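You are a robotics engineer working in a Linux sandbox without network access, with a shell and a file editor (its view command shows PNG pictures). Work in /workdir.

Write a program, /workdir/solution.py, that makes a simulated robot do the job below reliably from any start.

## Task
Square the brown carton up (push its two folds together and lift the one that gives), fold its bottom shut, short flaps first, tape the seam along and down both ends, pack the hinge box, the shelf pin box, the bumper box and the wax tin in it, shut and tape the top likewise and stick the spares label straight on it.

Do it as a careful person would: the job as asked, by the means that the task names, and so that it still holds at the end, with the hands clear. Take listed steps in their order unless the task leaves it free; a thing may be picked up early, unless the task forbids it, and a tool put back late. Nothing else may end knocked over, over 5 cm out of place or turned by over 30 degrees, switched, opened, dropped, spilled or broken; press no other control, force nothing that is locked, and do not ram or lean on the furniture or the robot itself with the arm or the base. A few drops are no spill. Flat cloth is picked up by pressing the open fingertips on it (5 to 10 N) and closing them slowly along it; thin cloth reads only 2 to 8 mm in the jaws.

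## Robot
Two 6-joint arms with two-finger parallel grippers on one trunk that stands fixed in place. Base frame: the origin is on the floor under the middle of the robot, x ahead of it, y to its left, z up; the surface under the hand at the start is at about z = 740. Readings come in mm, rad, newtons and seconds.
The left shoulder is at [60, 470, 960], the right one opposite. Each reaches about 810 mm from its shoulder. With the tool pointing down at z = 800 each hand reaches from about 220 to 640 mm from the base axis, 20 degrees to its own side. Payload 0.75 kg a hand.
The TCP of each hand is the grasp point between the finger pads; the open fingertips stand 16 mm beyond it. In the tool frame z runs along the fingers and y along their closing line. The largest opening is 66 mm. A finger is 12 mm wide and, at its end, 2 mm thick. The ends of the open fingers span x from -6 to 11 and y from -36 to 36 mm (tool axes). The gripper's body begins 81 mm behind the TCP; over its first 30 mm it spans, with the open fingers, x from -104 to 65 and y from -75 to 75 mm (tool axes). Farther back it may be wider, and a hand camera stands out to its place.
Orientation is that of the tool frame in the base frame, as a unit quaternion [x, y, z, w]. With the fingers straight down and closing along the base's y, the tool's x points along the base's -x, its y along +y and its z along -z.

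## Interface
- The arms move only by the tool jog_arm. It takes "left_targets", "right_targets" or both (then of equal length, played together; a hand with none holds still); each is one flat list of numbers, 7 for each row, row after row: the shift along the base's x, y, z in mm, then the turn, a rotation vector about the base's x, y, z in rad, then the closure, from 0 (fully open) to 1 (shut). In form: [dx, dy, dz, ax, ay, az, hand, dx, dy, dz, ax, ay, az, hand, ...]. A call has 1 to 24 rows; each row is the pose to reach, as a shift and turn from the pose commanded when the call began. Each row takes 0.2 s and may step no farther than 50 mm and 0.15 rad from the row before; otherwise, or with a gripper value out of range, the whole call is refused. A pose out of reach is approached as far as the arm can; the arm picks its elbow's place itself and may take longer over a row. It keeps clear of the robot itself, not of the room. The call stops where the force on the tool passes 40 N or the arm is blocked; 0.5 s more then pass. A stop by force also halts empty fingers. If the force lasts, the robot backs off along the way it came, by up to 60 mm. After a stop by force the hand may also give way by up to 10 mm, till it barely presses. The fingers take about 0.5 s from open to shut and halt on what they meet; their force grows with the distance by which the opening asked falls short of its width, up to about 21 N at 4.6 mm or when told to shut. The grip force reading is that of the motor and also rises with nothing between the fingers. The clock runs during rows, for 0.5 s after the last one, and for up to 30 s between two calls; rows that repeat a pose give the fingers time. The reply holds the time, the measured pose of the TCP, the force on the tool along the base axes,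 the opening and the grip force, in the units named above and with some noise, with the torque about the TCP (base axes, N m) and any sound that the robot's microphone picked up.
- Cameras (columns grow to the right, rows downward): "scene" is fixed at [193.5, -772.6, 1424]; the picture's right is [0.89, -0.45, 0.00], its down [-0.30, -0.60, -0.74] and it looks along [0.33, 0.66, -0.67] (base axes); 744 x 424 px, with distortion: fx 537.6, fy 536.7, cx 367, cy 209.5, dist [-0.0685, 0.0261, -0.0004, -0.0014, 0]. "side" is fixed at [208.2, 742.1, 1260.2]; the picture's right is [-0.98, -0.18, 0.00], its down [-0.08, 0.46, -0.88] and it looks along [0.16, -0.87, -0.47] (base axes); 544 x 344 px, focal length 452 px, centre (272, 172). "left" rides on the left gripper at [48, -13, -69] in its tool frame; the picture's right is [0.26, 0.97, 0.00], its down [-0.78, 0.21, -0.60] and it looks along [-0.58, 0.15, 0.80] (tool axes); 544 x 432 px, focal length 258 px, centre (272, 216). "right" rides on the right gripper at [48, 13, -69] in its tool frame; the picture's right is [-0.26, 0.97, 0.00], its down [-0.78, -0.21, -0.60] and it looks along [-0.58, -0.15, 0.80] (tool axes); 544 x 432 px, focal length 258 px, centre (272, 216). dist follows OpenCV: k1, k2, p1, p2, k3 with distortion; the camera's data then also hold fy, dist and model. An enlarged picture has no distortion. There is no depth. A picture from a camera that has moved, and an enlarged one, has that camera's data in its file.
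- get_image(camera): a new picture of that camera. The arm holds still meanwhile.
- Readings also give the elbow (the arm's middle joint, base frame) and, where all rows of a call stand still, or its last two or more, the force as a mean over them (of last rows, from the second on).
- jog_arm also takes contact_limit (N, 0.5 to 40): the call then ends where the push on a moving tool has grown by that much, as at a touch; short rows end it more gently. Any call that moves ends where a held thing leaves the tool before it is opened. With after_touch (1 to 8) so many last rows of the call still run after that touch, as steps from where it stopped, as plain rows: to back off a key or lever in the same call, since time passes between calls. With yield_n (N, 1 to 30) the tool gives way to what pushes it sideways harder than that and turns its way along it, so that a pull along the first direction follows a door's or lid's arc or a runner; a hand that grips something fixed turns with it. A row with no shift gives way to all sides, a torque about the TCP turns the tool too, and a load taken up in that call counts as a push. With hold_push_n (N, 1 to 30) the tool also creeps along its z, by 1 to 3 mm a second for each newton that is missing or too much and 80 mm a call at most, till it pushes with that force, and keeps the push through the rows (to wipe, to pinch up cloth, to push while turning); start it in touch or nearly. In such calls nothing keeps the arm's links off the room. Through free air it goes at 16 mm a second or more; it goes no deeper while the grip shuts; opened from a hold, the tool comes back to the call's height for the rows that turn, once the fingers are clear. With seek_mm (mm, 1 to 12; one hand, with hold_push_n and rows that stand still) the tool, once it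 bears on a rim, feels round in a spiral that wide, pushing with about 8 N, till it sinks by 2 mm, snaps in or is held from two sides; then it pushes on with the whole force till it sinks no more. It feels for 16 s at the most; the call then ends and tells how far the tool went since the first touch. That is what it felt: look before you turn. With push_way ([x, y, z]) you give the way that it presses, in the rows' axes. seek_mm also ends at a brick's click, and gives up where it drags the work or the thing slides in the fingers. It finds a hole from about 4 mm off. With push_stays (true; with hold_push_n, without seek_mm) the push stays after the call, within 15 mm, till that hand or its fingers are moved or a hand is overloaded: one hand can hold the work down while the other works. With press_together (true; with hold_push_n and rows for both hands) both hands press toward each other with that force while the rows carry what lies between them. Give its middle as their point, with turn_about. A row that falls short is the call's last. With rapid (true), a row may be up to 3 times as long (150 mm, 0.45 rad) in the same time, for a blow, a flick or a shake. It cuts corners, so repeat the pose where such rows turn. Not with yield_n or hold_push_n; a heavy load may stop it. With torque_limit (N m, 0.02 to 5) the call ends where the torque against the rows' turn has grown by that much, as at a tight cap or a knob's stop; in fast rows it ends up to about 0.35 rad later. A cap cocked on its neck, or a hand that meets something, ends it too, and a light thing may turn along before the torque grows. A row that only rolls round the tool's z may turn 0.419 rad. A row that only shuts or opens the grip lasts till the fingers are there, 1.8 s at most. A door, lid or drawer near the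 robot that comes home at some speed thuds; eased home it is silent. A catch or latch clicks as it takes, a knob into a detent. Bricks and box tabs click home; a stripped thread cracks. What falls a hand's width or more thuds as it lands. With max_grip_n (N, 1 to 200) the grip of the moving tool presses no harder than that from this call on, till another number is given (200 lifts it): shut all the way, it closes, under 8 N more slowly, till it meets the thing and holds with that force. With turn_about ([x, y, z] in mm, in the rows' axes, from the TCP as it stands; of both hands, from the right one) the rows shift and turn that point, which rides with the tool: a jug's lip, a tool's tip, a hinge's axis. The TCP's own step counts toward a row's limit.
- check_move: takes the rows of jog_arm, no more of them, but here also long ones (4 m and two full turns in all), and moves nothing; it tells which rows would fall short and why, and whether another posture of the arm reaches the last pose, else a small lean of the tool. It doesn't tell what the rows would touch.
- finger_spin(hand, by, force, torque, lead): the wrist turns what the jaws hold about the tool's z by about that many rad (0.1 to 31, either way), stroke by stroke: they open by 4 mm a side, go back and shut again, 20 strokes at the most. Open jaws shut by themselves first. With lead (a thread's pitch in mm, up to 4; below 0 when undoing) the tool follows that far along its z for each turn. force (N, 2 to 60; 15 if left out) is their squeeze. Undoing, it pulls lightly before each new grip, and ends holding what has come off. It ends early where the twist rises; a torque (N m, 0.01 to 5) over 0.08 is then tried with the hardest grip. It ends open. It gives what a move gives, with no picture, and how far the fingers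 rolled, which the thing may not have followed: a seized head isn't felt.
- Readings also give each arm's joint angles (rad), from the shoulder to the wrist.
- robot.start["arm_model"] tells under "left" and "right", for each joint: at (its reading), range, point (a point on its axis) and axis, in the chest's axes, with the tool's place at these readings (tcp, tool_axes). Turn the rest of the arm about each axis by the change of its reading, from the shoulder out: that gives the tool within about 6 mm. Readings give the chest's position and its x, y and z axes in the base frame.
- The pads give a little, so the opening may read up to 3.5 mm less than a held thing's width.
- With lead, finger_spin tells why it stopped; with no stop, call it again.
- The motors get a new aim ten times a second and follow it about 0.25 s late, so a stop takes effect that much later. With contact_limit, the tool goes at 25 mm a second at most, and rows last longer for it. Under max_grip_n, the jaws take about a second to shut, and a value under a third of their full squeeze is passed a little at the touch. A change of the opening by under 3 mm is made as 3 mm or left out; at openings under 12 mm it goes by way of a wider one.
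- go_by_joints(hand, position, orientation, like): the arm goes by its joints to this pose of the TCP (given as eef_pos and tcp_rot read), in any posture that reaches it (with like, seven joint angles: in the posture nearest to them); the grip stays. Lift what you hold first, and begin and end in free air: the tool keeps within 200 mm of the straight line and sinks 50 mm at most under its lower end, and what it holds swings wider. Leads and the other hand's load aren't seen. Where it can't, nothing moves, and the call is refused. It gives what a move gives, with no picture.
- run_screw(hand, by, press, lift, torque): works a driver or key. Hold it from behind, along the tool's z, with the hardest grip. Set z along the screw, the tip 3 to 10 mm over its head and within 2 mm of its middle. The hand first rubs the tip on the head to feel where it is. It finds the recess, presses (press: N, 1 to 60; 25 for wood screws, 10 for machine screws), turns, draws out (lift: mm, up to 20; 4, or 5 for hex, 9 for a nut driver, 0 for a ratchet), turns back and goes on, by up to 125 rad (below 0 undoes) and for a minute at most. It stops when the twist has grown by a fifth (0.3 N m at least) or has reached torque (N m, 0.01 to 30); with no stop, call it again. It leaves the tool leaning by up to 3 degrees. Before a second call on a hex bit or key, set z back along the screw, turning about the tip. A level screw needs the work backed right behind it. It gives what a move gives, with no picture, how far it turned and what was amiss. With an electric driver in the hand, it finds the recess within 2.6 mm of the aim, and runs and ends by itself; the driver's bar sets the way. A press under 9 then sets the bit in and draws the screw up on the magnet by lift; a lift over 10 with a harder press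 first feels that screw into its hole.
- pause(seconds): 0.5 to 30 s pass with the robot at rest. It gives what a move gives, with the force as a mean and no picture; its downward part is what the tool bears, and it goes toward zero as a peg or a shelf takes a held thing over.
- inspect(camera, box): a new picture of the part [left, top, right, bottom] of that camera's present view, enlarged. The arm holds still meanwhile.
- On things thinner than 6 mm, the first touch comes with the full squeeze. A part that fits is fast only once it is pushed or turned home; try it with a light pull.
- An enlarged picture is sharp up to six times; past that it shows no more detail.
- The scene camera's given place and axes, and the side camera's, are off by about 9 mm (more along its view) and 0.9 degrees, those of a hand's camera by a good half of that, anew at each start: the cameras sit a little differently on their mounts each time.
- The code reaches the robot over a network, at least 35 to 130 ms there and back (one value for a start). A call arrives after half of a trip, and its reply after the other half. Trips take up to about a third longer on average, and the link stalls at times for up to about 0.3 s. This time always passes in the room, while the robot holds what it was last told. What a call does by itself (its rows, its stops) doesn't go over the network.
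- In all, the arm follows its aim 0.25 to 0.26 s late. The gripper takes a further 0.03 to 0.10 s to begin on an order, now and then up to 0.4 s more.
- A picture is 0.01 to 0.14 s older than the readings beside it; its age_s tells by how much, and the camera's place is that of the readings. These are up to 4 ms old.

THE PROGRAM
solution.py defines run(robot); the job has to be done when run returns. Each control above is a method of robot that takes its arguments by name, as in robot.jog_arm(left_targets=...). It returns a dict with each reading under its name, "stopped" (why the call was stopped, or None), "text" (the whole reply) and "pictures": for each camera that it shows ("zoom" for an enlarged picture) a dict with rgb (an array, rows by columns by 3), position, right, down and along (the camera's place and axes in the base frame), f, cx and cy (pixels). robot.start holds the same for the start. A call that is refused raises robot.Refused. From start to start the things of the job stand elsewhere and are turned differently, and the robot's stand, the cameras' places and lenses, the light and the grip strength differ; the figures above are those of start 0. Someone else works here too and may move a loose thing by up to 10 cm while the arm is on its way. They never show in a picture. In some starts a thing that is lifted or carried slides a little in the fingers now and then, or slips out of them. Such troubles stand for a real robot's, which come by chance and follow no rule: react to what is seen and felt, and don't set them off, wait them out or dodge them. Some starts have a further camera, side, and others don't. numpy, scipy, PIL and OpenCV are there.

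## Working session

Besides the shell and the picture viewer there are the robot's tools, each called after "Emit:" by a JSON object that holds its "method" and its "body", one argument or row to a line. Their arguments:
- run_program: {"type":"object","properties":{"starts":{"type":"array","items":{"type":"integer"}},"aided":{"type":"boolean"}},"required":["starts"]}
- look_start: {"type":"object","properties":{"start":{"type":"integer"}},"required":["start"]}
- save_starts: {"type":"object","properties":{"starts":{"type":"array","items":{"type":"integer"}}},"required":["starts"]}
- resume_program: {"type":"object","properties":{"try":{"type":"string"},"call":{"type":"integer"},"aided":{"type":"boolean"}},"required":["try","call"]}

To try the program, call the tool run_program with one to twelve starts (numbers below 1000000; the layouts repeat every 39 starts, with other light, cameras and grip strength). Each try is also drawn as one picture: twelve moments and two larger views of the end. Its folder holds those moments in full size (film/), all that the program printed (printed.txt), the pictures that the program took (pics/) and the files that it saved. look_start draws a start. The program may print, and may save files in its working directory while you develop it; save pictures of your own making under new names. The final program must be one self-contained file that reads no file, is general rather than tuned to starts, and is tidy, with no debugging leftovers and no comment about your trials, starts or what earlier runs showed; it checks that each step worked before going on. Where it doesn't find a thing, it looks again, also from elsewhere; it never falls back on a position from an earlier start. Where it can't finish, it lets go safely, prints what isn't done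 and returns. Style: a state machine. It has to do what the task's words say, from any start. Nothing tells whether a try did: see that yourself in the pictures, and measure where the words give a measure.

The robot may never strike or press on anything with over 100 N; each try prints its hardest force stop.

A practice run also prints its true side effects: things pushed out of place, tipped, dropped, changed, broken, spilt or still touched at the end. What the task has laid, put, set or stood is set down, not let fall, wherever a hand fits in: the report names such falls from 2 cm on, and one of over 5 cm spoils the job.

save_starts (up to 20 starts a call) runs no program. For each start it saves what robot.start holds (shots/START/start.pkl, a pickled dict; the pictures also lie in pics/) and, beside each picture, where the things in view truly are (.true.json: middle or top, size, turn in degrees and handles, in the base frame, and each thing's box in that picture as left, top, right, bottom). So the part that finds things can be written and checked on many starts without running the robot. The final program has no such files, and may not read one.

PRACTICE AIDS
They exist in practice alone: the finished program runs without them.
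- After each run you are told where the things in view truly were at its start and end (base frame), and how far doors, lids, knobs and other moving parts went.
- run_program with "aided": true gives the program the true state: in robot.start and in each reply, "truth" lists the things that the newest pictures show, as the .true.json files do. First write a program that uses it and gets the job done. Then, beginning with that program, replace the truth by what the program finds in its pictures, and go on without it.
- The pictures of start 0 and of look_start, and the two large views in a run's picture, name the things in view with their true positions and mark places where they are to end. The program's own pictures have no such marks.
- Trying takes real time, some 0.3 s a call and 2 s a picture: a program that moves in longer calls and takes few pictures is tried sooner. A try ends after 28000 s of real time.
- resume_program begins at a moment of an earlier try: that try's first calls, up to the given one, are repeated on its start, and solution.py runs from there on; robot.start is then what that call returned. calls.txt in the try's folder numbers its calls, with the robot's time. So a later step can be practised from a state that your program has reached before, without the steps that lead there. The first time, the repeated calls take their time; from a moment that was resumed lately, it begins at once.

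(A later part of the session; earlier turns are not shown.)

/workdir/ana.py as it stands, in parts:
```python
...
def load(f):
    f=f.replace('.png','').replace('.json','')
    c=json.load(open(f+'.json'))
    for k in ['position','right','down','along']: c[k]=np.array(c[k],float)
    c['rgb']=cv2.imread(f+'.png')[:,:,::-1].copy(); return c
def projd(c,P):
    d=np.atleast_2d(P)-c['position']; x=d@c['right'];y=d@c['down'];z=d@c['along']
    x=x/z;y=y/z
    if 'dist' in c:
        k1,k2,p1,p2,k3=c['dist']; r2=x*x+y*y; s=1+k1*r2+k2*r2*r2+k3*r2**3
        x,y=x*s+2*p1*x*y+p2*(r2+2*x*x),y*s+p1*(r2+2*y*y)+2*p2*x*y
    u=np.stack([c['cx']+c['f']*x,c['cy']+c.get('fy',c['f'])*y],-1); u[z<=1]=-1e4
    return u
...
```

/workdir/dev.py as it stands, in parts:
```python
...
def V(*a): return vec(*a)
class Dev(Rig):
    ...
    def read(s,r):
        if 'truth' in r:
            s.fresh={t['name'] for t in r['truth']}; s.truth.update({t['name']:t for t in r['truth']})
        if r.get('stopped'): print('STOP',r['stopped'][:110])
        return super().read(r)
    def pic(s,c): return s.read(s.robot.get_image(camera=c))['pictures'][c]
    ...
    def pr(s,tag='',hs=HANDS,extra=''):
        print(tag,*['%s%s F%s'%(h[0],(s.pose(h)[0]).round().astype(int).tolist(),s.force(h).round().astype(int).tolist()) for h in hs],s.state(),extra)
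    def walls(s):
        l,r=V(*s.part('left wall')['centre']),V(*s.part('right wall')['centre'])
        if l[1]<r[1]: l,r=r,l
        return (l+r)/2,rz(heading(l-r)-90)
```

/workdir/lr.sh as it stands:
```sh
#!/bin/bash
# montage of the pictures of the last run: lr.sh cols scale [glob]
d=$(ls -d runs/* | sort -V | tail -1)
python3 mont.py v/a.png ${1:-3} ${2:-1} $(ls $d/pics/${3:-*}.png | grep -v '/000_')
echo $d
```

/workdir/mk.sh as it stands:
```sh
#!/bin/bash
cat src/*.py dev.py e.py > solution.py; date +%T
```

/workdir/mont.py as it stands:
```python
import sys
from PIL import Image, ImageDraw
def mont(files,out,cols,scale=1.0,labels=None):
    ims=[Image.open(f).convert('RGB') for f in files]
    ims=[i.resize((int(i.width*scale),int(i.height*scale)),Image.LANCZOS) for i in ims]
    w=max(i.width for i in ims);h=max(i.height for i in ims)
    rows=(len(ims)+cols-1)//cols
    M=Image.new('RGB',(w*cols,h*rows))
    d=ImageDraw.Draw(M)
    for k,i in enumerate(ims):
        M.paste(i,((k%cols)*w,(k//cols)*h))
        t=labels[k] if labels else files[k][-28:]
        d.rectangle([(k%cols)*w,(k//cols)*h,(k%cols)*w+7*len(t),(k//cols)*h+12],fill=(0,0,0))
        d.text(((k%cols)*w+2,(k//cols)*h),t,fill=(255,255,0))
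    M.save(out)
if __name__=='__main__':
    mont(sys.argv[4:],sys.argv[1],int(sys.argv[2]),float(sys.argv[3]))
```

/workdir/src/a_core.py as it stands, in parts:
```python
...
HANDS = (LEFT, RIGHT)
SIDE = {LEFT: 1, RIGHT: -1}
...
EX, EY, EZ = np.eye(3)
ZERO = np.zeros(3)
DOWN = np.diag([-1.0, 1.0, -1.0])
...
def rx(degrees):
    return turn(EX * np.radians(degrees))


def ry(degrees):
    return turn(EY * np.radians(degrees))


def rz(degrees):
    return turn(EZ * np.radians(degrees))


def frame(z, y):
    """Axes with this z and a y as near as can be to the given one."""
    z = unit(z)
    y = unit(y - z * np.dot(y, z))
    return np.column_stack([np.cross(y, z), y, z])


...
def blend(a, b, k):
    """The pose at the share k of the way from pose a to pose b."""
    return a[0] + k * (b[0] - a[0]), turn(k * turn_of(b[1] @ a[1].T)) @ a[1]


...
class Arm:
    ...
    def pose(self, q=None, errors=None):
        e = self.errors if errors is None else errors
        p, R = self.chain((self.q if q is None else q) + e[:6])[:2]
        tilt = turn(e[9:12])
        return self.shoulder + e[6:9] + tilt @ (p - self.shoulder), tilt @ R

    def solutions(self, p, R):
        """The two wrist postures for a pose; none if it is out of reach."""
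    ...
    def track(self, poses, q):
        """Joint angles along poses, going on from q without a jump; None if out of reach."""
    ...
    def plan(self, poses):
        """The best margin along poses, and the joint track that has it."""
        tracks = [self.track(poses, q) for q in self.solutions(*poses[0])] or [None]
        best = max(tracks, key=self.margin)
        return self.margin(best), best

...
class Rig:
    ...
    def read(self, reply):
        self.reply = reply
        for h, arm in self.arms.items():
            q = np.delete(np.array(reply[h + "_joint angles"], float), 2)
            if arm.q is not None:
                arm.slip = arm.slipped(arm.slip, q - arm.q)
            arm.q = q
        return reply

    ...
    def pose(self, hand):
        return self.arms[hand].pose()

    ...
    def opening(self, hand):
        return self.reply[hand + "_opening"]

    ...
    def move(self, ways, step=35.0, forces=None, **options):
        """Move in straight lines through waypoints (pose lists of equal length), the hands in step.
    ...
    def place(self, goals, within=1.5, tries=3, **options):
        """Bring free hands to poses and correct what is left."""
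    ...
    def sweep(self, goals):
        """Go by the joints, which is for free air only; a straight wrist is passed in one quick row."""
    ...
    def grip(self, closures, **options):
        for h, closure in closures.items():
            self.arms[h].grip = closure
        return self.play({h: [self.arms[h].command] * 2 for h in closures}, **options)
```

Emit:
{"method": "resume_program", "body": {
  "try": "037_start0",
  "call": 45,
  "aided": true
}}

```text
start 0: the program crashed; ended at 82 s after 15 calls; force stops 3, the hardest at 52 N; side effects: spares back is still touched; picture: runs/042_start0/film.png
truly, at the start (base frame, mm): brown carton middle [460.0, -98.0, 742.0], turned -90.0 degrees; hinge box middle [367.0, 90.0, 760.0], turned -70.0 degrees; brown carton inside top [415.0, -98.0, 828.0], turned -90.0 degrees; shelf pin box middle [328.0, 222.0, 755.0], turned 138.0 degrees; bumper box middle [453.0, 215.0, 752.0], turned 140.0 degrees; wax tin middle [465.0, 92.0, 757.0], turned -99.0 degrees; spares label middle [605.0, 142.0, 815.0], turned -90.0 degrees; brown carton back bottom flap middle [366.0, -268.0, 752.0], turned to 0.0 degrees (shut 90.0, open 0.0); brown carton front bottom flap middle [366.0, -98.0, 742.0], turned to 0.0 degrees (shut 90.0, open 0.0); brown carton back wall middle [460.0, -268.0, 752.0], turned to 178.0 degrees (shut 90.0, open 0.0); brown carton left bottom flap middle [370.0, -63.0, 749.0], turned to 0.0 degrees (shut 90.0, open 0.0); brown carton right bottom flap middle [370.0, -303.0, 745.0], turned to -0.0 degrees (shut 90.0, open 0.0); brown carton left wall middle [460.0, -63.0, 749.0], turned to 2.0 degrees (shut 90.0, open 0.0); brown carton right wall middle [460.0, -303.0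, 745.0], turned to 2.0 degrees (shut 90.0, open 0.0); brown carton back top flap middle [554.0, -268.0, 752.0], turned to 0.0 degrees (shut 90.0, open 0.0); brown carton front top flap middle [554.0, -98.0, 742.0], turned to 0.0 degrees (shut 90.0, open 0.0)
truly, at the end (base frame, mm): brown carton middle [459.0, -194.0, 742.0], turned -95.0 degrees; hinge box middle [356.0, 86.0, 760.0], turned -80.0 degrees; shelf pin box middle [328.0, 222.0, 755.0], turned 138.0 degrees; bumper box middle [453.0, 215.0, 752.0], turned 140.0 degrees; wax tin middle [465.0, 92.0, 757.0], turned -99.0 degrees; spares label middle [605.0, 142.0, 815.0], turned -90.0 degrees; brown carton back bottom flap middle [355.0, -310.0, 861.0], turned to 0.3 degrees (shut 90.0, open 0.0); brown carton back wall middle [449.0, -317.0, 862.0], turned to 137.0 degrees (shut 90.0, open 0.0); brown carton right bottom flap middle [354.0, -369.0, 800.0], turned to 0.0 degrees (shut 90.0, open 0.0); brown carton right wall middle [444.0, -377.0, 800.0], turned to 43.0 degrees (shut 90.0, open 0.0); brown carton back top flap middle [542.0, -325.0, 861.0], turned to 0.3 degrees (shut 90.0, open 0.0); brown carton left bottom flap middle [374.0, -127.0, 803.0], turned to 0.1 degrees (shut 90.0, open 0.0); brown carton front bottom flap middle [366.0, -186.0, 743.0], turned to 1.1 degrees (shut 90.0, open 0.0); brown carton left wall middle [464.0, -135.0, 803.0], turned to 43.0 degrees (shut 90.0, open 0.0); brown carton right top flap middle [534.0, -384.0, 800.0], turned to 0.0 degrees (shut 90.0, open 0.0); brown carton left top flap middle [554.0, -142.0, 803.0], turned to -0.1 degrees (shut 90.0, open 0.0)
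truly, parts that move: brown carton back bottom flap turns from 90 (shut) to 0 (open) degrees: 0 at the start, 0 to 0.3 on the way, 0.3 at the end; brown carton front bottom flap turns from 90 (shut) to 0 (open) degrees: 0 at the start, 0 to 1.1 on the way, 1.1 at the end; brown carton back wall turns from 90 (shut) to 0 (open) degrees: 178 at the start, 48.2 to 178 on the way, 137 at the end; brown carton left bottom flap turns from 90 (shut) to 0 (open) degrees: 0 at the start, -0.1 to 0.1 on the way, 0.1 at the end; brown carton right bottom flap turns from 90 (shut) to 0 (open) degrees: -0 at the start, -0 to -0 on the way, 0 at the end; brown carton left wall turns from 90 (shut) to 0 (open) degrees: 2 at the start, 2 to 131.8 on the way, 43 at the end; brown carton right wall turns from 90 (shut) to 0 (open) degrees: 2 at the start, 2 to 131.8 on the way, 43 at the end; brown carton back top flap turns from 90 (shut) to 0 (open) degrees: 0 at the start, 0 to 0.3 on the way, 0.3 at the end
0, -337.0, 829.0]] C[466, -211, 742] y-90 t0 lw=88
cl [[472.0, -83.0, 825.0], [469.0, -345.0, 830.0]] [20.0, -15.4] [[466.0, -93.0, 829.0], [462.0, -337.0, 829.0]] C[464, -214, 742] y-91 t0 lw=89
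-38 [[431.0, -99.0, 873.0], [447.0, -308.0, 880.0]] [-0.7, -0.5] [[485.0, -106.0, 937.0], [454.0, -319.0, 826.0]] C[466, -232, 797] y-98 t28 lw=132
-5 [[397.0, -59.0, 925.0], [413.0, -264.0, 927.0]] [-0.6, 0.4] [[455.0, -119.0, 829.0], [442.0, -362.0, 829.0]] C[448, -244, 742] y-93 t0 lw=92
25 [[360.0, -4.0, 924.0], [377.0, -214.0, 927.0]] [-4.4, -2.6] [[453.0, -125.0, 830.0], [440.0, -368.0, 829.0]] C[448, -244, 743] y-93 t1 lw=88
45 [[363.0, -5.0, 901.0], [385.0, -204.0, 938.0]] [4.1, -0.7] [[455.0, -119.0, 828.0], [442.0, -362.0, 829.0]] C[448, -244, 742] y-93 t0 lw=92
STOP stopped in row 2 (right hand): the force on the tool passed its limit at 42 N (the readings are from after the
45 [[363.0, -5.0, 893.0], [384.0, -200.0, 940.0]] [-1.0, 0.4] [[455.0, -117.0, 828.0], [442.0, -360.0, 829.0]] C[448, -244, 742] y-93 t0 lw=94
STOP stopped in row 8 (right hand): the force on the tool passed its limit at 45 N (the readings are from after the
45 [[369.0, -5.0, 900.0], [384.0, -198.0, 939.0]] [-0.6, 0.2] [[455.0, -115.0, 828.0], [442.0, -359.0, 829.0]] C[448, -244, 742] y-93 t0 lw=95
STOP stopped in row 5 (right hand): the force on the tool passed its limit at 52 N (the readings are from after the
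un [[366.0, -3.0, 893.0], [383.0, -198.0, 939.0]] [-0.1, 0.6] [[455.0, -117.0, 828.0], [442.0, -360.0, 829.0]] C[448, -244, 742] y-93 t0 lw=94
rel [[386.0, 51.0, 891.0], [388.0, -275.0, 885.0]] [-4.3, 0.8] [[464.0, -135.0, 803.0], [444.0, -377.0, 800.0]] C[459, -194, 742] y-95 t0 lw=43
Traceback (most recent call last):
  File "solution.py", line 373, in run
    b.pic('scene'); b.pic('side')
    ~~~~~^^^^^^^^^
  File "solution.py", line 341, in pic
    def pic(s,c): return s.read(s.robot.get_image(camera=c))['pictures'][c]
                         ~~~~~~^^^^^^^^^^^^^^^^^^^^^^^^^^^^^
  File "solution.py", line 340, in read
    return super().read(r)
           ~~~~~~~~~~~~^^^
  File "solution.py", line 193, in read
    q = np.delete(np.array(reply[h + "_joint angles"], float), 2)
                           ~~~~~^^^^^^^^^^^^^^^^^^^^^
KeyError: 'left_joint angles'
```

```bash
cd /workdir && python3 - <<'E'
from ana import *
c=load('start0/pics/000_side')
for z in (960,912,870,833,800): print(z,projd(c,np.array([[60,-470,z],[170,-470,z],[170,200,z]])).round().tolist())
def bp(u,v,z):
    d=c['along']+c['right']*(u-c['cx'])/c['f']+c['down']*(v-c['cy'])/c['f']; return c['position']+d*(z-c['position'][2])/d[2]
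for z in (833,): print(bp(357,130,z),bp(352,340,z),bp(415,120,z),bp(360,106,z))
E
sed -i 's/^        self.reply = reply$/        if "left_joint angles" not in reply:\n            return reply\n        self.reply = reply/' src/a_core.py
```

```text
960 [[412.0, 63.0], [368.0, 61.0], [372.0, 185.0]]
912 [[409.0, 81.0], [367.0, 79.0], [368.0, 215.0]]
870 [[407.0, 97.0], [365.0, 94.0], [366.0, 240.0]]
833 [[405.0, 110.0], [364.0, 107.0], [363.0, 260.0]]
800 [[403.0, 121.0], [363.0, 118.0], [361.0, 278.0]]
[ 186.2 -301.3  833. ] [182.5 351.7 833. ] [  40.3 -395.2  833. ] [ 180.5 -477.4  833. ]
```

```bash
cd /workdir && cat > e.py <<'E'
def run(robot):
    b=Dev(robot,(.2,.2)); A=b.arms[Rt]
    c,Y=b.walls(); c2=V(375,-100,876); Y2=rz(0)
    G=frame(rz(25)@EX,-EZ); g=V(-115,0,86.5)
    def hold(c,Y,phi,back=0): M=Y@ry(phi); return c+M@(g-back*EX),M@G
    way=[hold(c,Y,0,45),hold(c,Y,0),hold(c+V(-5,5,40),Y,10),hold((c+c2)/2*V(1,1,0)+V(0,0,930),Y,45),hold(c2+V(0,0,35),Y2,80),hold(c2+V(0,0,15),Y2,90),hold(c2,Y2,90),hold(c2,Y2,90,50)]
    m,Q=A.plan([blend(a,e,k/5) for a,e in zip(way,way[1:]) for k in range(6)]); print(m,Q[0],Q[-1])
    b.move({h:[(b.pose(h)[0]+V(0,SIDE[h]*40,150 if h==L else 30),b.pose(h)[1])] for h in HANDS})
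    A.grip=.3
    up=(way[0][0]+V(-10,0,110),way[0][1])
    b.sweep({Rt:A.track([up],Q[0])[0],L:b.arms[L].solutions(V(330,300,1050),DOWN)[0]})
    b.place({Rt:way[0]}); b.pr('pre'); b.place({Rt:way[1]}); b.pr('in')
    b.grip({Rt:1}); b.pr('grip',extra=b.opening(Rt)); A.load=V(0,0,1.2)
    for w in way[2:-1]: b.move({Rt:[w]},step=15); b.pr('',[Rt],extra=b.opening(Rt))
    A.load=ZERO; b.grip({Rt:.5}); b.move({Rt:[way[-1]]}); b.pr('out')
    b.pic('scene'); b.pic('side')
E
./mk.sh
```

```text
07:21:19
```

Emit:
{"method": "resume_program", "body": {
  "try": "028_start0",
  "call": 36,
  "aided": true
}}

```text
start 0: the program ran to its end; ended at 69 s after 19 calls; force stops 0; side effects: none; picture: runs/043_start0/film.png
truly, at the start (base frame, mm): brown carton middle [460.0, -98.0, 742.0], turned -90.0 degrees; hinge box middle [367.0, 90.0, 760.0], turned -70.0 degrees; brown carton inside top [415.0, -98.0, 828.0], turned -90.0 degrees; shelf pin box middle [328.0, 222.0, 755.0], turned 138.0 degrees; bumper box middle [453.0, 215.0, 752.0], turned 140.0 degrees; wax tin middle [465.0, 92.0, 757.0], turned -99.0 degrees; spares label middle [605.0, 142.0, 815.0], turned -90.0 degrees; brown carton back bottom flap middle [366.0, -268.0, 752.0], turned to 0.0 degrees (shut 90.0, open 0.0); brown carton front bottom flap middle [366.0, -98.0, 742.0], turned to 0.0 degrees (shut 90.0, open 0.0); brown carton back wall middle [460.0, -268.0, 752.0], turned to 178.0 degrees (shut 90.0, open 0.0); brown carton left bottom flap middle [370.0, -63.0, 749.0], turned to 0.0 degrees (shut 90.0, open 0.0); brown carton right bottom flap middle [370.0, -303.0, 745.0], turned to -0.0 degrees (shut 90.0, open 0.0); brown carton left wall middle [460.0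, -63.0, 749.0], turned to 2.0 degrees (shut 90.0, open 0.0); brown carton right wall middle [460.0, -303.0, 745.0], turned to 2.0 degrees (shut 90.0, open 0.0); brown carton back top flap middle [554.0, -268.0, 752.0], turned to 0.0 degrees (shut 90.0, open 0.0); brown carton front top flap middle [554.0, -98.0, 742.0], turned to 0.0 degrees (shut 90.0, open 0.0)
truly, at the end (base frame, mm): brown carton middle [285.0, -92.0, 876.0], turned -90.0 degrees; hinge box middle [356.0, 86.0, 760.0], turned -80.0 degrees; brown carton inside top [372.0, -93.0, 921.0], turned -90.0 degrees; shelf pin box middle [328.0, 222.0, 755.0], turned 138.0 degrees; bumper box middle [453.0, 215.0, 752.0], turned 140.0 degrees; wax tin middle [465.0, 92.0, 757.0], turned -99.0 degrees; spares label middle [605.0, 142.0, 815.0], turned -90.0 degrees; brown carton back bottom flap middle [458.0, -106.0, 970.0], turned to 0.3 degrees (shut 90.0, open 0.0); brown carton back wall middle [459.0, -106.0, 876.0], turned to 94.4 degrees (shut 90.0, open 0.0); brown carton left bottom flap middle [373.0, 23.0, 966.0], turned to -0.1 degrees (shut 90.0, open 0.0); brown carton right bottom flap middle [371.0, -221.0, 966.0], turned to 0.0 degrees (shut 90.0, open 0.0); brown carton front bottom flap middle [285.0, -92.0, 970.0], turned to 0.1 degrees (shut 90.0, open 0.0); brown carton left wall middle [373.0, 23.0, 876.0], turned to 85.6 degrees (shut 90.0, open 0.0); brown carton right wall middle [371.0, -221.0, 876.0], turned to 85.6 degrees (shut 90.0, open 0.0); brown carton back top flap middle [458.0, -106.0, 783.0], turned to 0.0 degrees (shut 90.0, open 0.0); brown carton left top flap middle [373.0, 23.0, 787.0], turned to -0.1 degrees (shut 90.0, open 0.0)
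truly, parts that move: brown carton back bottom flap turns from 90 (shut) to 0 (open) degrees: 0 at the start, -2.4 to 0.7 on the way, 0.3 at the end; brown carton front bottom flap turns from 90 (shut) to 0 (open) degrees: 0 at the start, 0 to 0.1 on the way, 0.1 at the end; brown carton back wall turns from 90 (shut) to 0 (open) degrees: 178 at the start, 92.7 to 178 on the way, 94.4 at the end; brown carton left bottom flap turns from 90 (shut) to 0 (open) degrees: 0 at the start, -0.1 to 0 on the way, -0.1 at the end; brown carton right bottom flap turns from 90 (shut) to 0 (open) degrees: -0 at the start, -0 to -0 on the way, 0 at the end; brown carton left wall turns from 90 (shut) to 0 (open) degrees: 2 at the start, 2 to 87.3 on the way, 85.6 at the end; brown carton right wall turns from 90 (shut) to 0 (open) degrees: 2 at the start, 2 to 87.3 on the way, 85.6 at the end; brown carton back top flap turns from 90 (shut) to 0 (open) degrees: 0 at the start, 0 to 0.1 on the way, 0 at the end
0.28021855444463617 [ 1.2  0.4  2.7 -2.3  1.6  1.5] [ 0.6  0.5  1.   0.4  1.4 -1. ]
pre l[331, 300, 1057] F[4, -3, 1] r[304, -211, 916] F[-1, -2, -5] C[465, -210, 742] y-90 t0 lw=87 
in l[331, 300, 1057] F[3, -2, 1] r[350, -212, 916] F[1, 2, -4] C[465, -210, 742] y-90 t0 lw=87 
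grip l[330, 300, 1057] F[3, -2, 0] r[349, -212, 917] F[1, 3, 0] C[464, -210, 742] y-90 t0 lw=87 2.7
 r[359, -211, 973] F[-2, 0, -6] C[435, -208, 778] y-91 t12 lw=87 2.7
 r[401, -157, 1071] F[-5, -4, -4] C[357, -150, 863] y-91 t46 lw=86 2.7
 r[441, -98, 1033] F[-7, -4, -4] C[289, -95, 879] y-90 t78 bBf=-2 lw=86 2.7
 r[463, -101, 1008] F[-7, -5, -3] C[289, -93, 877] y-91 t87 bBf=-2 lw=86 2.7
 r[464, -100, 998] F[4, 1, 11] C[286, -92, 877] y-90 t90 lw=86 2.7
out l[330, 301, 1057] F[2, -2, 0] r[455, -97, 1031] F[-6, -4, -3] C[285, -92, 876] y-90 t90 lw=86
```

```bash
cd /workdir && tail -3 runs/043_start0/calls.txt && cat > e.py <<'E'
def run(robot):
    b=Dev(robot,(.2,.5))
    c,Y=b.walls()
    def fold(h,a,r=50,off=0):
        s=SIDE[h]; t=np.radians(a); beta=np.interp(a,[0,90,140],[50,35,22])
        R=Y@rx(-s*beta)@rz(-s*90)@DOWN
        p=c+Y@V(0,s*(122-r*np.sin(t)+(3+off)*np.cos(t)),46+r*np.cos(t)+(3+off)*np.sin(t))
        return p-R@V(np.interp(a,[20,60],[-6,10]),0,16),R
    b.move({Rt:[(b.pose(Rt)[0]+V(0,-30,30),b.pose(Rt)[1])]})
    G={}
    for h in HANDS:
        m,Q=b.arms[h].plan([fold(h,a) for a in range(-20,150,10)]); print(h,m,Q[0],Q[-1]); b.arms[h].grip=.85
        p,R=fold(h,0,off=40); G[h]=b.arms[h].track([(p+V(0,0,80),R)],Q[0])[0]
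    b.sweep(G); b.place({h:fold(h,0,off=12) for h in HANDS}); b.pr('at')
    def arc(a0,a1,step=15):
        n=int(np.ceil(abs(a1-a0)/step)); b.move({h:[fold(h,a) for a in np.linspace(a0,a1,n+1)[1:]] for h in HANDS},step=12,free=False); b.pr(a1)
    arc(0,30); arc(30,60); arc(60,90); arc(90,0); arc(0,105); arc(105,120); arc(120,20); arc(20,135); arc(135,150); b.pic('scene'); b.pic('side'); arc(150,40)
E
./mk.sh
```

```text
53 68.6 s jog_arm
54 68.7 s get_image
55 68.8 s get_image
07:23:27
```

Emit:
{"method": "resume_program", "body": {
  "try": "043_start0",
  "call": 53,
  "aided": true
}}

```text
start 0: the program ran to its end; ended at 103 s after 18 calls; force stops 0; side effects: none; picture: runs/044_start0/film.png
truly, at the start (base frame, mm): brown carton middle [460.0, -98.0, 742.0], turned -90.0 degrees; hinge box middle [367.0, 90.0, 760.0], turned -70.0 degrees; brown carton inside top [415.0, -98.0, 828.0], turned -90.0 degrees; shelf pin box middle [328.0, 222.0, 755.0], turned 138.0 degrees; bumper box middle [453.0, 215.0, 752.0], turned 140.0 degrees; wax tin middle [465.0, 92.0, 757.0], turned -99.0 degrees; spares label middle [605.0, 142.0, 815.0], turned -90.0 degrees; brown carton back bottom flap middle [366.0, -268.0, 752.0], turned to 0.0 degrees (shut 90.0, open 0.0); brown carton front bottom flap middle [366.0, -98.0, 742.0], turned to 0.0 degrees (shut 90.0, open 0.0); brown carton back wall middle [460.0, -268.0, 752.0], turned to 178.0 degrees (shut 90.0, open 0.0); brown carton left bottom flap middle [370.0, -63.0, 749.0], turned to 0.0 degrees (shut 90.0, open 0.0); brown carton right bottom flap middle [370.0, -303.0, 745.0], turned to -0.0 degrees (shut 90.0, open 0.0); brown carton left wall middle [460.0, -63.0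, 749.0], turned to 2.0 degrees (shut 90.0, open 0.0); brown carton right wall middle [460.0, -303.0, 745.0], turned to 2.0 degrees (shut 90.0, open 0.0); brown carton back top flap middle [554.0, -268.0, 752.0], turned to 0.0 degrees (shut 90.0, open 0.0); brown carton front top flap middle [554.0, -98.0, 742.0], turned to 0.0 degrees (shut 90.0, open 0.0)
truly, at the end (base frame, mm): brown carton middle [282.0, -104.0, 876.0], turned -89.0 degrees; hinge box middle [356.0, 86.0, 760.0], turned -80.0 degrees; shelf pin box middle [328.0, 222.0, 755.0], turned 138.0 degrees; bumper box middle [453.0, 215.0, 752.0], turned 140.0 degrees; wax tin middle [465.0, 92.0, 757.0], turned -99.0 degrees; spares label middle [605.0, 142.0, 815.0], turned -90.0 degrees; brown carton right bottom flap middle [372.0, -186.0, 937.0], turned to 72.1 degrees (shut 90.0, open 0.0); brown carton left bottom flap middle [366.0, -26.0, 933.0], turned to 76.7 degrees (shut 90.0, open 0.0); brown carton left wall middle [367.0, 16.0, 876.0], turned to 87.7 degrees (shut 90.0, open 0.0); brown carton right wall middle [371.0, -227.0, 876.0], turned to 87.7 degrees (shut 90.0, open 0.0); brown carton front bottom flap middle [281.0, -104.0, 970.0], turned to -1.5 degrees (shut 90.0, open 0.0); brown carton back bottom flap middle [457.0, -107.0, 970.0], turned to -1.5 degrees (shut 90.0, open 0.0); brown carton back wall middle [456.0, -107.0, 876.0], turned to 92.3 degrees (shut 90.0, open 0.0); brown carton left top flap middle [367.0, 16.0, 787.0], turned to -0.1 degrees (shut 90.0, open 0.0); brown carton right top flap middle [371.0, -227.0, 787.0], turned to 0.0 degrees (shut 90.0, open 0.0); brown carton front top flap middle [283.0, -104.0, 783.0], turned to 1.0 degrees (shut 90.0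, open 0.0)
truly, parts that move: brown carton back bottom flap turns from 90 (shut) to 0 (open) degrees: 0 at the start, -2.4 to 0.7 on the way, -1.5 at the end; brown carton front bottom flap turns from 90 (shut) to 0 (open) degrees: 0 at the start, -1.5 to 0.1 on the way, -1.5 at the end; brown carton back wall turns from 90 (shut) to 0 (open) degrees: 178 at the start, 92.3 to 178 on the way, 92.3 at the end; brown carton left bottom flap turns from 90 (shut) to 0 (open) degrees: 0 at the start, -0.1 to 145.6 on the way, 76.7 at the end; brown carton right bottom flap turns from 90 (shut) to 0 (open) degrees: -0 at the start, -0 to 137.4 on the way, 72.1 at the end; brown carton left wall turns from 90 (shut) to 0 (open) degrees: 2 at the start, 2 to 87.7 on the way, 87.7 at the end; brown carton right wall turns from 90 (shut) to 0 (open) degrees: 2 at the start, 2 to 87.7 on the way, 87.7 at the end; brown carton back top flap turns from 90 (shut) to 0 (open) degrees: 0 at the start, -0.5 to 1.1 on the way, 0.7 at the end
left 0.6013493719865892 [ 0.7  0.3  1.8  1.1  0.7 -1.6] [ 0.9  0.6  1.2  0.3  1.  -0.8]
right 0.7717995883786767 [ 0.2 -0.   2.1  1.1  1.1 -1.9] [ 0.6  0.2  1.9  0.5  0.9 -1.2]
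at l[375, 55, 982] F[-1, 2, 2] r[371, -252, 977] F[0, -1, 2] C[285, -92, 876] y-90 t90 lw=86 
30 l[389, 23, 971] F[-4, 12, 2] r[380, -220, 975] F[-5, -9, 1] C[284, -96, 876] y-90 t90 lBf=17 lw=86 rBf=25 
60 l[391, -5, 962] F[-5, 15, 3] r[384, -192, 968] F[-4, -10, 3] C[287, -102, 876] y-89 t90 bBf=-2 lBf=52 lw=86 rBf=59 
90 l[389, -22, 947] F[-2, 9, 4] r[378, -176, 948] F[-4, -6, 5] C[285, -105, 876] y-90 t90 lBf=86 lw=88 rBf=86 
0 l[372, 37, 970] F[6, -5, -1] r[371, -238, 978] F[5, 2, -2] C[278, -107, 876] y-89 t90 lBf=43 lw=87 rBf=43 
105 l[379, -29, 933] F[-3, 6, 3] r[376, -173, 935] F[-4, -5, 3] C[282, -104, 876] y-89 t90 lBf=103 lw=88 rBf=100 
120 l[370, -32, 922] F[-5, 5, 4] r[374, -170, 922] F[-3, -2, 3] C[281, -104, 876] y-89 t90 lBf=116 lw=88 rBf=111 
20 l[373, 20, 968] F[6, -5, -2] r[370, -221, 976] F[6, 2, -1] C[281, -104, 876] y-89 t90 lBf=60 lw=88 rBf=57 
135 l[369, -27, 909] F[-4, 5, 1] r[373, -176, 911] F[-4, -3, 3] C[282, -104, 876] y-89 t90 lBf=130 lw=88 rBf=124 
150 l[367, -19, 897] F[5, -10, 1] r[371, -185, 902] F[1, 4, 4] C[282, -104, 876] y-89 t90 lBf=146 lw=88 rBf=137 
40 l[372, -1, 967] F[6, -7, 0] r[371, -199, 974] F[5, 2, 0] C[282, -104, 876] y-89 t90 lBf=77 lw=88 rBf=72
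```

```bash
cd /workdir && tail -2 runs/044_start0/calls.txt && cat > e.py <<'E'
def lean(back,beta):
    z=-(np.cos(np.radians(beta))*EZ+np.sin(np.radians(beta))*back); return frame(z,np.cross(back,EZ)*-1*-1) if False else frame(z,np.cross(z,back))
def run(robot):
    b=Dev(robot,(.85,.85))
    c,Y=b.walls(); N={L:-1,Rt:1}
    def fold(h,a,off=0,dy=0):
        s=SIDE[h]; t=np.radians(a); r=np.interp(a,[0,60,90],[74,70,62]); g=np.radians(np.interp(a,[0,45,90],[28,20,8]))
        R=lean(Y@V(N[h]*np.sin(g),s*np.cos(g),0),55)
        p=c+Y@V(N[h]*(87-r*np.sin(t)+(2+off+5*np.cos(t))*np.cos(t)),dy,50.5+r*np.cos(t)+(2+off)*np.sin(t))
        return p-R@V(np.interp(a,[20,60],[3,10]),0,16),R
    b.move({h:[(b.pose(h)[0]+V(0,SIDE[h]*30,70),b.pose(h)[1])] for h in HANDS})
    G={}
    for h in HANDS:
        m,Q=b.arms[h].plan([fold(h,a) for a in range(0,100,10)]); print(h,m,Q[0],Q[-1],fold(h,0)[1][:,0])
        p,R=fold(h,0,off=15,dy=SIDE[h]*20); G[h]=b.arms[h].track([(p+V(0,0,70),R)],Q[0])[0]
    b.sweep(G); b.place({h:fold(h,0,off=12) for h in HANDS}); b.pr('at')
    def arc(a0,a1,step=15):
        n=int(np.ceil(abs(a1-a0)/step)); b.move({h:[fold(h,a) for a in np.linspace(a0,a1,n+1)[1:]] for h in HANDS},step=12,free=False); b.pr(a1)
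    for a in range(0,90,15): arc(a,a+15)
    b.pic('scene'); b.pic('side'); b.pic(L); b.pic(Rt)
E
./mk.sh
```

```text
70 99.9 s get_image
71 103.1 s jog_arm
07:26:46
```

Emit:
{"method": "resume_program", "body": {
  "try": "044_start0",
  "call": 71,
  "aided": true
}}

```text
start 0: the program ran to its end; ended at 120 s after 16 calls; force stops 0; side effects: spares back bottom is still touched; spares front bottom is still touched; picture: runs/045_start0/film.png
truly, at the start (base frame, mm): brown carton middle [460.0, -98.0, 742.0], turned -90.0 degrees; hinge box middle [367.0, 90.0, 760.0], turned -70.0 degrees; brown carton inside top [415.0, -98.0, 828.0], turned -90.0 degrees; shelf pin box middle [328.0, 222.0, 755.0], turned 138.0 degrees; bumper box middle [453.0, 215.0, 752.0], turned 140.0 degrees; wax tin middle [465.0, 92.0, 757.0], turned -99.0 degrees; spares label middle [605.0, 142.0, 815.0], turned -90.0 degrees; brown carton back bottom flap middle [366.0, -268.0, 752.0], turned to 0.0 degrees (shut 90.0, open 0.0); brown carton front bottom flap middle [366.0, -98.0, 742.0], turned to 0.0 degrees (shut 90.0, open 0.0); brown carton back wall middle [460.0, -268.0, 752.0], turned to 178.0 degrees (shut 90.0, open 0.0); brown carton left bottom flap middle [370.0, -63.0, 749.0], turned to 0.0 degrees (shut 90.0, open 0.0); brown carton right bottom flap middle [370.0, -303.0, 745.0], turned to -0.0 degrees (shut 90.0, open 0.0); brown carton left wall middle [460.0, -63.0, 749.0], turned to 2.0 degrees (shut 90.0, open 0.0); brown carton right wall middle [460.0, -303.0, 745.0], turned to 2.0 degrees (shut 90.0, open 0.0); brown carton back top flap middle [554.0, -268.0, 752.0], turned to 0.0 degrees (shut 90.0, open 0.0);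 brown carton front top flap middle [554.0, -98.0, 742.0], turned to 0.0 degrees (shut 90.0, open 0.0)
truly, at the end (base frame, mm): brown carton middle [274.0, -116.0, 877.0], turned -102.0 degrees; hinge box middle [356.0, 86.0, 760.0], turned -80.0 degrees; brown carton inside top [359.0, -135.0, 921.0], turned -102.0 degrees; shelf pin box middle [328.0, 222.0, 755.0], turned 138.0 degrees; bumper box middle [453.0, 215.0, 752.0], turned 140.0 degrees; wax tin middle [465.0, 92.0, 757.0], turned -99.0 degrees; spares label middle [605.0, 142.0, 815.0], turned -90.0 degrees; brown carton back bottom flap middle [438.0, -152.0, 971.0], turned to 7.8 degrees (shut 90.0, open 0.0); brown carton front bottom flap middle [280.0, -118.0, 970.0], turned to 7.9 degrees (shut 90.0, open 0.0); brown carton back wall middle [444.0, -153.0, 877.0], turned to 90.0 degrees (shut 90.0, open 0.0); brown carton right bottom flap middle [342.0, -214.0, 936.0], turned to 73.1 degrees (shut 90.0, open 0.0); brown carton left bottom flap middle [376.0, -57.0, 934.0], turned to 76.7 degrees (shut 90.0, open 0.0); brown carton right wall middle [333.0, -254.0, 876.0], turned to 90.0 degrees (shut 90.0, open 0.0); brown carton left wall middle [385.0, -16.0, 878.0], turned to 90.0 degrees (shut 90.0, open 0.0); brown carton back top flap middle [443.0, -152.0, 783.0], turned to 2.0 degrees (shut 90.0, open 0.0); brown carton front top flap middle [274.0, -116.0, 783.0], turned to -0.4 degrees (shut 90.0, open 0.0)
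truly, parts that move: brown carton back bottom flap turns from 90 (shut) to 0 (open) degrees: 0 at the start, -1.9 to 9.4 on the way, 7.8 at the end; brown carton front bottom flap turns from 90 (shut) to 0 (open) degrees: 0 at the start, -1.5 to 7.9 on the way, 7.9 at the end; brown carton back wall turns from 90 (shut) to 0 (open) degrees: 178 at the start, 89.6 to 178 on the way, 90 at the end; brown carton left bottom flap turns from 90 (shut) to 0 (open) degrees: 0 at the start, -0.1 to 145.6 on the way, 76.7 at the end; brown carton right bottom flap turns from 90 (shut) to 0 (open) degrees: -0 at the start, -0 to 137.4 on the way, 73.1 at the end; brown carton left wall turns from 90 (shut) to 0 (open) degrees: 2 at the start, 2 to 90.4 on the way, 90 at the end; brown carton right wall turns from 90 (shut) to 0 (open) degrees: 2 at the start, 2 to 90.4 on the way, 90 at the end; brown carton back top flap turns from 90 (shut) to 0 (open) degrees: 0 at the start, -0.7 to 2.3 on the way, 2 at the end
left 0.14730818893669415 [ 1.3  0.3  1.6 -0.5  0.3  0.6] [ 1.   0.5  1.5  1.1  0.4 -1.3] [-0.3  0.5 -0.8]
right 0.46469670107291416 [ 0.4  0.7  1.   1.   1.6 -1.7] [ 0.5  0.3  1.8  1.2  1.  -1.9] [ 0.3 -0.5 -0.8]
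at l[258, -95, 1006] F[1, -6, 0] r[481, -113, 1012] F[-8, -3, -2] C[282, -104, 876] y-89 t90 lBf=77 lw=88 rBf=72 
15 l[275, -100, 1015] F[-7, 7, -2] r[458, -120, 1006] F[13, 3, 0] C[272, -110, 881] y-90 t91 bBf=7 fBf=8 lBf=77 lw=90 rBf=72 
30 l[272, -108, 1013] F[-14, 12, 1] r[451, -128, 1006] F[18, 1, 1] C[271, -119, 876] y-90 t90 bBf=9 fBf=7 lBf=77 lw=90 rBf=72 
45 l[273, -115, 1013] F[-19, 15, 7] r[450, -142, 1006] F[24, -6, 8] C[272, -120, 876] y-94 t90 bBf=9 fBf=7 ftf=2 lBf=77 lw=90 rBf=72 
60 l[267, -125, 1008] F[-26, 18, 12] r[450, -147, 1006] F[28, -8, 15] C[269, -120, 876] y-96 t90 bBf=9 fBf=7 ftf=2 lBf=77 lw=90 rBf=73 
STOP stopped in row 3 (left hand): the arm was blocked (hand on something outside); the commanded pose is now the m
75 l[260, -131, 1001] F[2, -3, 0] r[453, -151, 1002] F[-6, -3, -1] C[269, -117, 876] y-102 t90 bBf=6 fBf=6 lBf=77 lw=90 rBf=73 
STOP stopped in row 10 (right hand): the arm was blocked (hand on something outside); the commanded pose is now the
90 l[264, -130, 1000] F[-3, 1, 0] r[462, -152, 992] F[2, 0, 2] C[275, -116, 877] y-102 t90 bBf=8 btf=2 fBf=8 lBf=77 lw=90 rBf=73
```

```bash
cd /workdir && ./lr.sh 2 1.2
```

```text
runs/045_start0
```

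View /workdir/v/a.png

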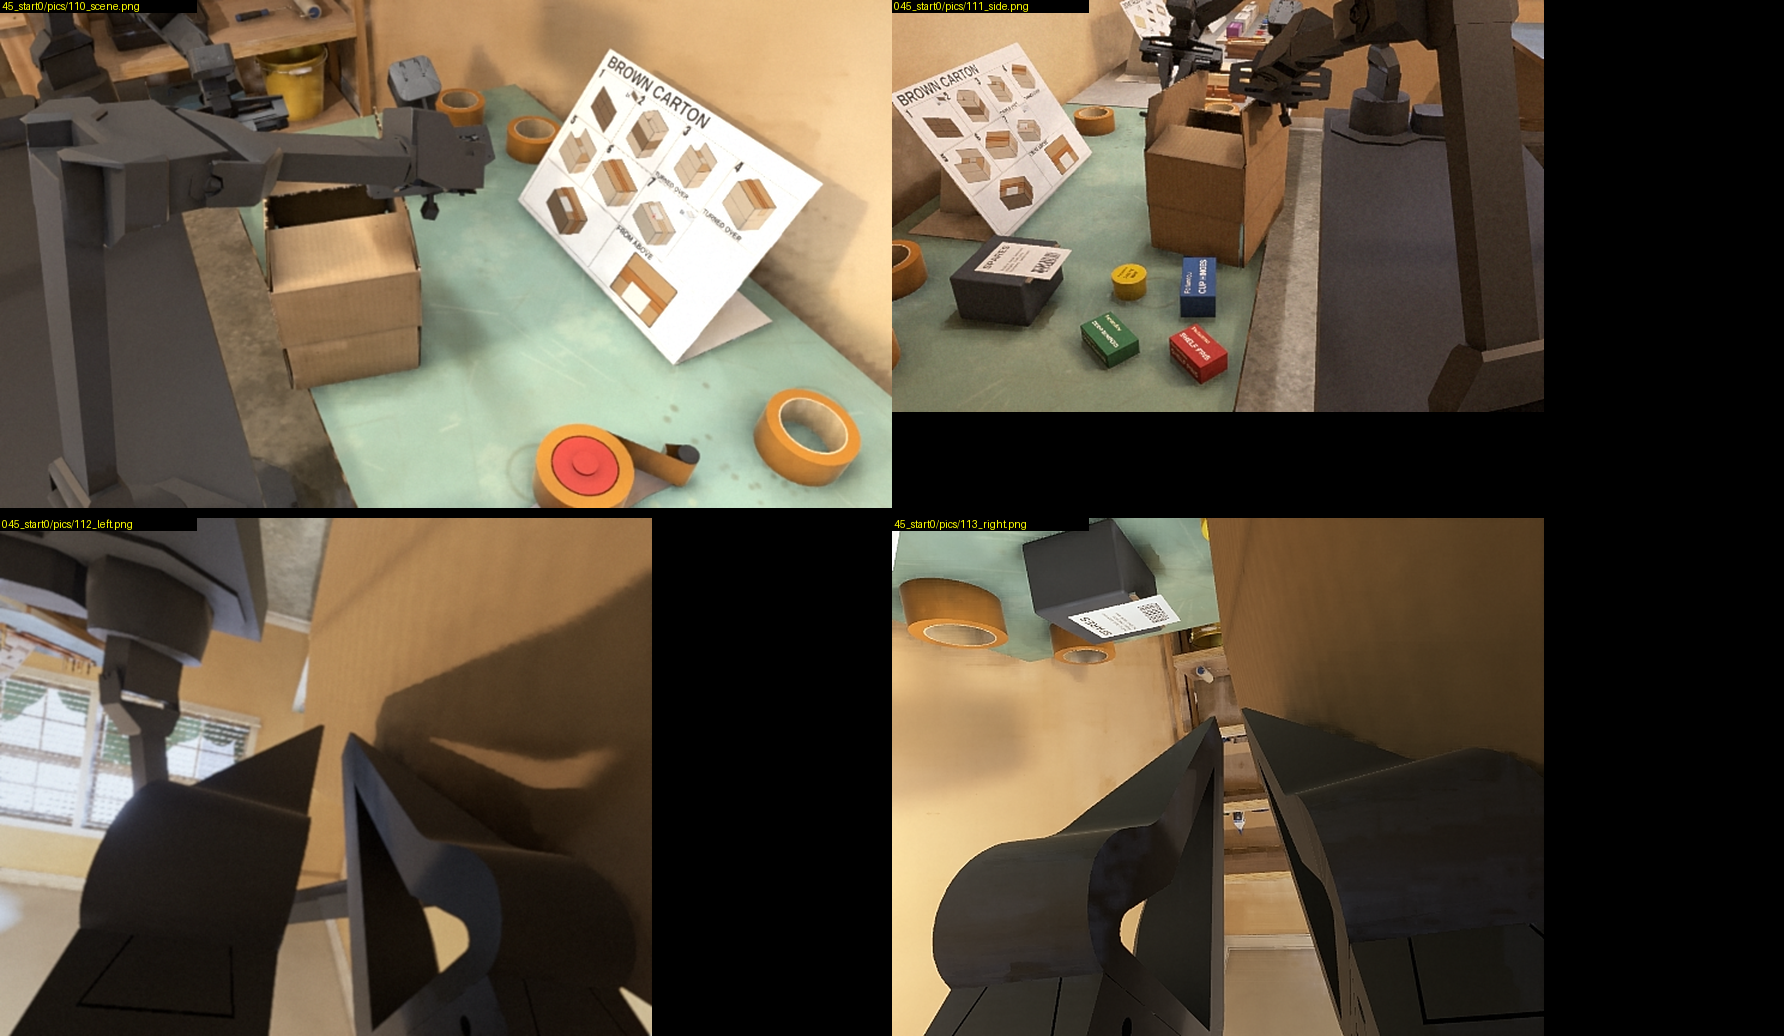

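```bash
cd /workdir && cat >> dev.py <<'E'
def lean(back,beta):
    z=-(np.cos(np.radians(beta))*EZ+np.sin(np.radians(beta))*back); return frame(z,np.cross(z,back))
E
cat > e.py <<'E'
def run(robot):
    b=Dev(robot,(.85,.85))
    c,Y=b.walls()
    def fold(h,a,r=50,off=0):
        s=SIDE[h]; t=np.radians(a); beta=np.interp(a,[0,90,140,175],[50,35,18,0 if h==Rt else 15])
        R=Y@rx(-s*beta)@rz(-s*90)@DOWN
        p=c+Y@V(0,s*(122-r*np.sin(t)+(3+off)*np.cos(t)),46+r*np.cos(t)+(3+off)*np.sin(t))
        return p-R@V(10,0,16),R
    def arc(a0,a1,step=15,hs=HANDS):
        n=int(np.ceil(abs(a1-a0)/step)); b.move({h:[fold(h,a) for a in np.linspace(a0,a1,n+1)[1:]] for h in hs},step=12,free=False); b.pr(a1)
    arc(40,150); b.read(robot.pause(seconds=15)); arc(150,50); b.read(robot.pause(seconds=5)); b.pr('later')
    for i in range(2): arc(50,150); arc(150,50)
    arc(50,160); arc(160,170); arc(170,185); arc(185,50)
E
./mk.sh
```

```text
07:34:08
```

Emit:
{"method": "resume_program", "body": {
  "try": "044_start0",
  "call": 71,
  "aided": true
}}

```text
start 0: the program ran to its end; ended at 157 s after 12 calls; force stops 0; side effects: none; picture: runs/046_start0/film.png
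truly, at the start (base frame, mm): brown carton middle [460.0, -98.0, 742.0], turned -90.0 degrees; hinge box middle [367.0, 90.0, 760.0], turned -70.0 degrees; brown carton inside top [415.0, -98.0, 828.0], turned -90.0 degrees; shelf pin box middle [328.0, 222.0, 755.0], turned 138.0 degrees; bumper box middle [453.0, 215.0, 752.0], turned 140.0 degrees; wax tin middle [465.0, 92.0, 757.0], turned -99.0 degrees; spares label middle [605.0, 142.0, 815.0], turned -90.0 degrees; brown carton back bottom flap middle [366.0, -268.0, 752.0], turned to 0.0 degrees (shut 90.0, open 0.0); brown carton front bottom flap middle [366.0, -98.0, 742.0], turned to 0.0 degrees (shut 90.0, open 0.0); brown carton back wall middle [460.0, -268.0, 752.0], turned to 178.0 degrees (shut 90.0, open 0.0); brown carton left bottom flap middle [370.0, -63.0, 749.0], turned to 0.0 degrees (shut 90.0, open 0.0); brown carton right bottom flap middle [370.0, -303.0, 745.0], turned to -0.0 degrees (shut 90.0, open 0.0); brown carton left wall middle [460.0, -63.0, 749.0], turned to 2.0 degrees (shut 90.0, open 0.0); brown carton right wall middle [460.0, -303.0, 745.0], turned to 2.0 degrees (shut 90.0, open 0.0); brown carton back top flap middle [554.0, -268.0, 752.0], turned to 0.0 degrees (shut 90.0, open 0.0); brown carton front top flap middle [554.0, -98.0, 742.0], turned to 0.0 degrees (shut 90.0, open 0.0)
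truly, at the end (base frame, mm): brown carton middle [279.0, -100.0, 876.0], turned -89.0 degrees; hinge box middle [356.0, 86.0, 760.0], turned -80.0 degrees; brown carton inside top [366.0, -99.0, 921.0], turned -89.0 degrees; shelf pin box middle [328.0, 222.0, 755.0], turned 138.0 degrees; bumper box middle [453.0, 215.0, 752.0], turned 140.0 degrees; wax tin middle [465.0, 92.0, 757.0], turned -99.0 degrees; spares label middle [605.0, 142.0, 815.0], turned -90.0 degrees; brown carton left bottom flap middle [363.0, -22.0, 923.0], turned to 89.8 degrees (shut 90.0, open 0.0); brown carton right bottom flap middle [368.0, -180.0, 918.0], turned to 96.9 degrees (shut 90.0, open 0.0); brown carton right wall middle [368.0, -222.0, 876.0], turned to 88.6 degrees (shut 90.0, open 0.0); brown carton left wall middle [364.0, 21.0, 876.0], turned to 88.6 degrees (shut 90.0, open 0.0); brown carton front bottom flap middle [278.0, -100.0, 970.0], turned to -1.5 degrees (shut 90.0, open 0.0); brown carton back bottom flap middle [454.0, -101.0, 970.0], turned to -1.4 degrees (shut 90.0, open 0.0); brown carton back wall middle [453.0, -101.0, 876.0], turned to 91.4 degrees (shut 90.0, open 0.0); brown carton right top flap middle [368.0, -222.0, 787.0], turned to 0.0 degrees (shut 90.0, open 0.0); brown carton left top flap middle [364.0, 21.0, 787.0], turned to -0.1 degrees (shut 90.0, open 0.0)
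truly, parts that move: brown carton back bottom flap turns from 90 (shut) to 0 (open) degrees: 0 at the start, -1.5 to 0 on the way, -1.4 at the end; brown carton front bottom flap turns from 90 (shut) to 0 (open) degrees: 0 at the start, -1.5 to 0 on the way, -1.5 at the end; brown carton back wall turns from 90 (shut) to 0 (open) degrees: 178 at the start, 91.4 to 178 on the way, 91.4 at the end; brown carton left bottom flap turns from 90 (shut) to 0 (open) degrees: 0 at the start, 0 to 152.6 on the way, 89.8 at the end; brown carton right bottom flap turns from 90 (shut) to 0 (open) degrees: -0 at the start, -0 to 166.1 on the way, 96.9 at the end; brown carton left wall turns from 90 (shut) to 0 (open) degrees: 2 at the start, 2 to 88.6 on the way, 88.6 at the end; brown carton right wall turns from 90 (shut) to 0 (open) degrees: 2 at the start, 2 to 88.6 on the way, 88.6 at the end; brown carton back top flap turns from 90 (shut) to 0 (open) degrees: 0 at the start, 0 to 0 on the way, 0 at the end
150 l[366, -19, 910] F[1, -3, 4] r[368, -190, 904] F[-4, 0, 2] C[282, -104, 876] y-89 t90 lBf=137 lw=88 rBf=142 
50 l[369, -16, 978] F[6, -7, 0] r[370, -196, 977] F[5, 4, 0] C[282, -104, 876] y-89 t90 lBf=83 lw=88 rBf=86 
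later l[368, -15, 977] F[4, -5, -1] r[369, -197, 977] F[4, 3, -1] C[282, -104, 876] y-89 t90 lBf=83 lw=88 rBf=86 
150 l[366, -18, 907] F[2, -4, 3] r[368, -191, 904] F[-4, -1, 1] C[283, -103, 876] y-89 t90 lBf=140 lw=88 rBf=144 
50 l[367, -16, 977] F[5, -7, -1] r[370, -197, 977] F[4, 2, -1] C[283, -103, 876] y-89 t90 lBf=83 lw=88 rBf=87 
150 l[367, -18, 910] F[0, 0, 3] r[368, -191, 902] F[-4, 0, 2] C[283, -103, 876] y-89 t90 lBf=138 lw=88 rBf=145 
50 l[368, -15, 977] F[5, -8, 0] r[370, -196, 976] F[6, 4, 0] C[283, -103, 876] y-89 t90 lBf=83 lw=88 rBf=87 
160 l[364, -14, 901] F[4, -10, 0] r[369, -196, 898] F[-4, -2, 1] C[283, -103, 876] y-89 t90 lBf=148 lw=88 rBf=154 
170 l[362, -7, 899] F[5, -12, 0] r[368, -201, 895] F[-4, 0, 0] C[282, -100, 876] y-89 t90 lBf=153 lw=88 rBf=165 
185 l[355, -5, 902] F[6, -21, 0] r[364, -199, 894] F[4, 18, 4] C[277, -99, 876] y-88 t90 lBf=152 lw=88 rBf=166 
50 l[369, -16, 978] F[6, -8, 1] r[370, -196, 977] F[4, 3, -1] C[279, -100, 876] y-89 t90 lBf=90 lw=89 rBf=97
```

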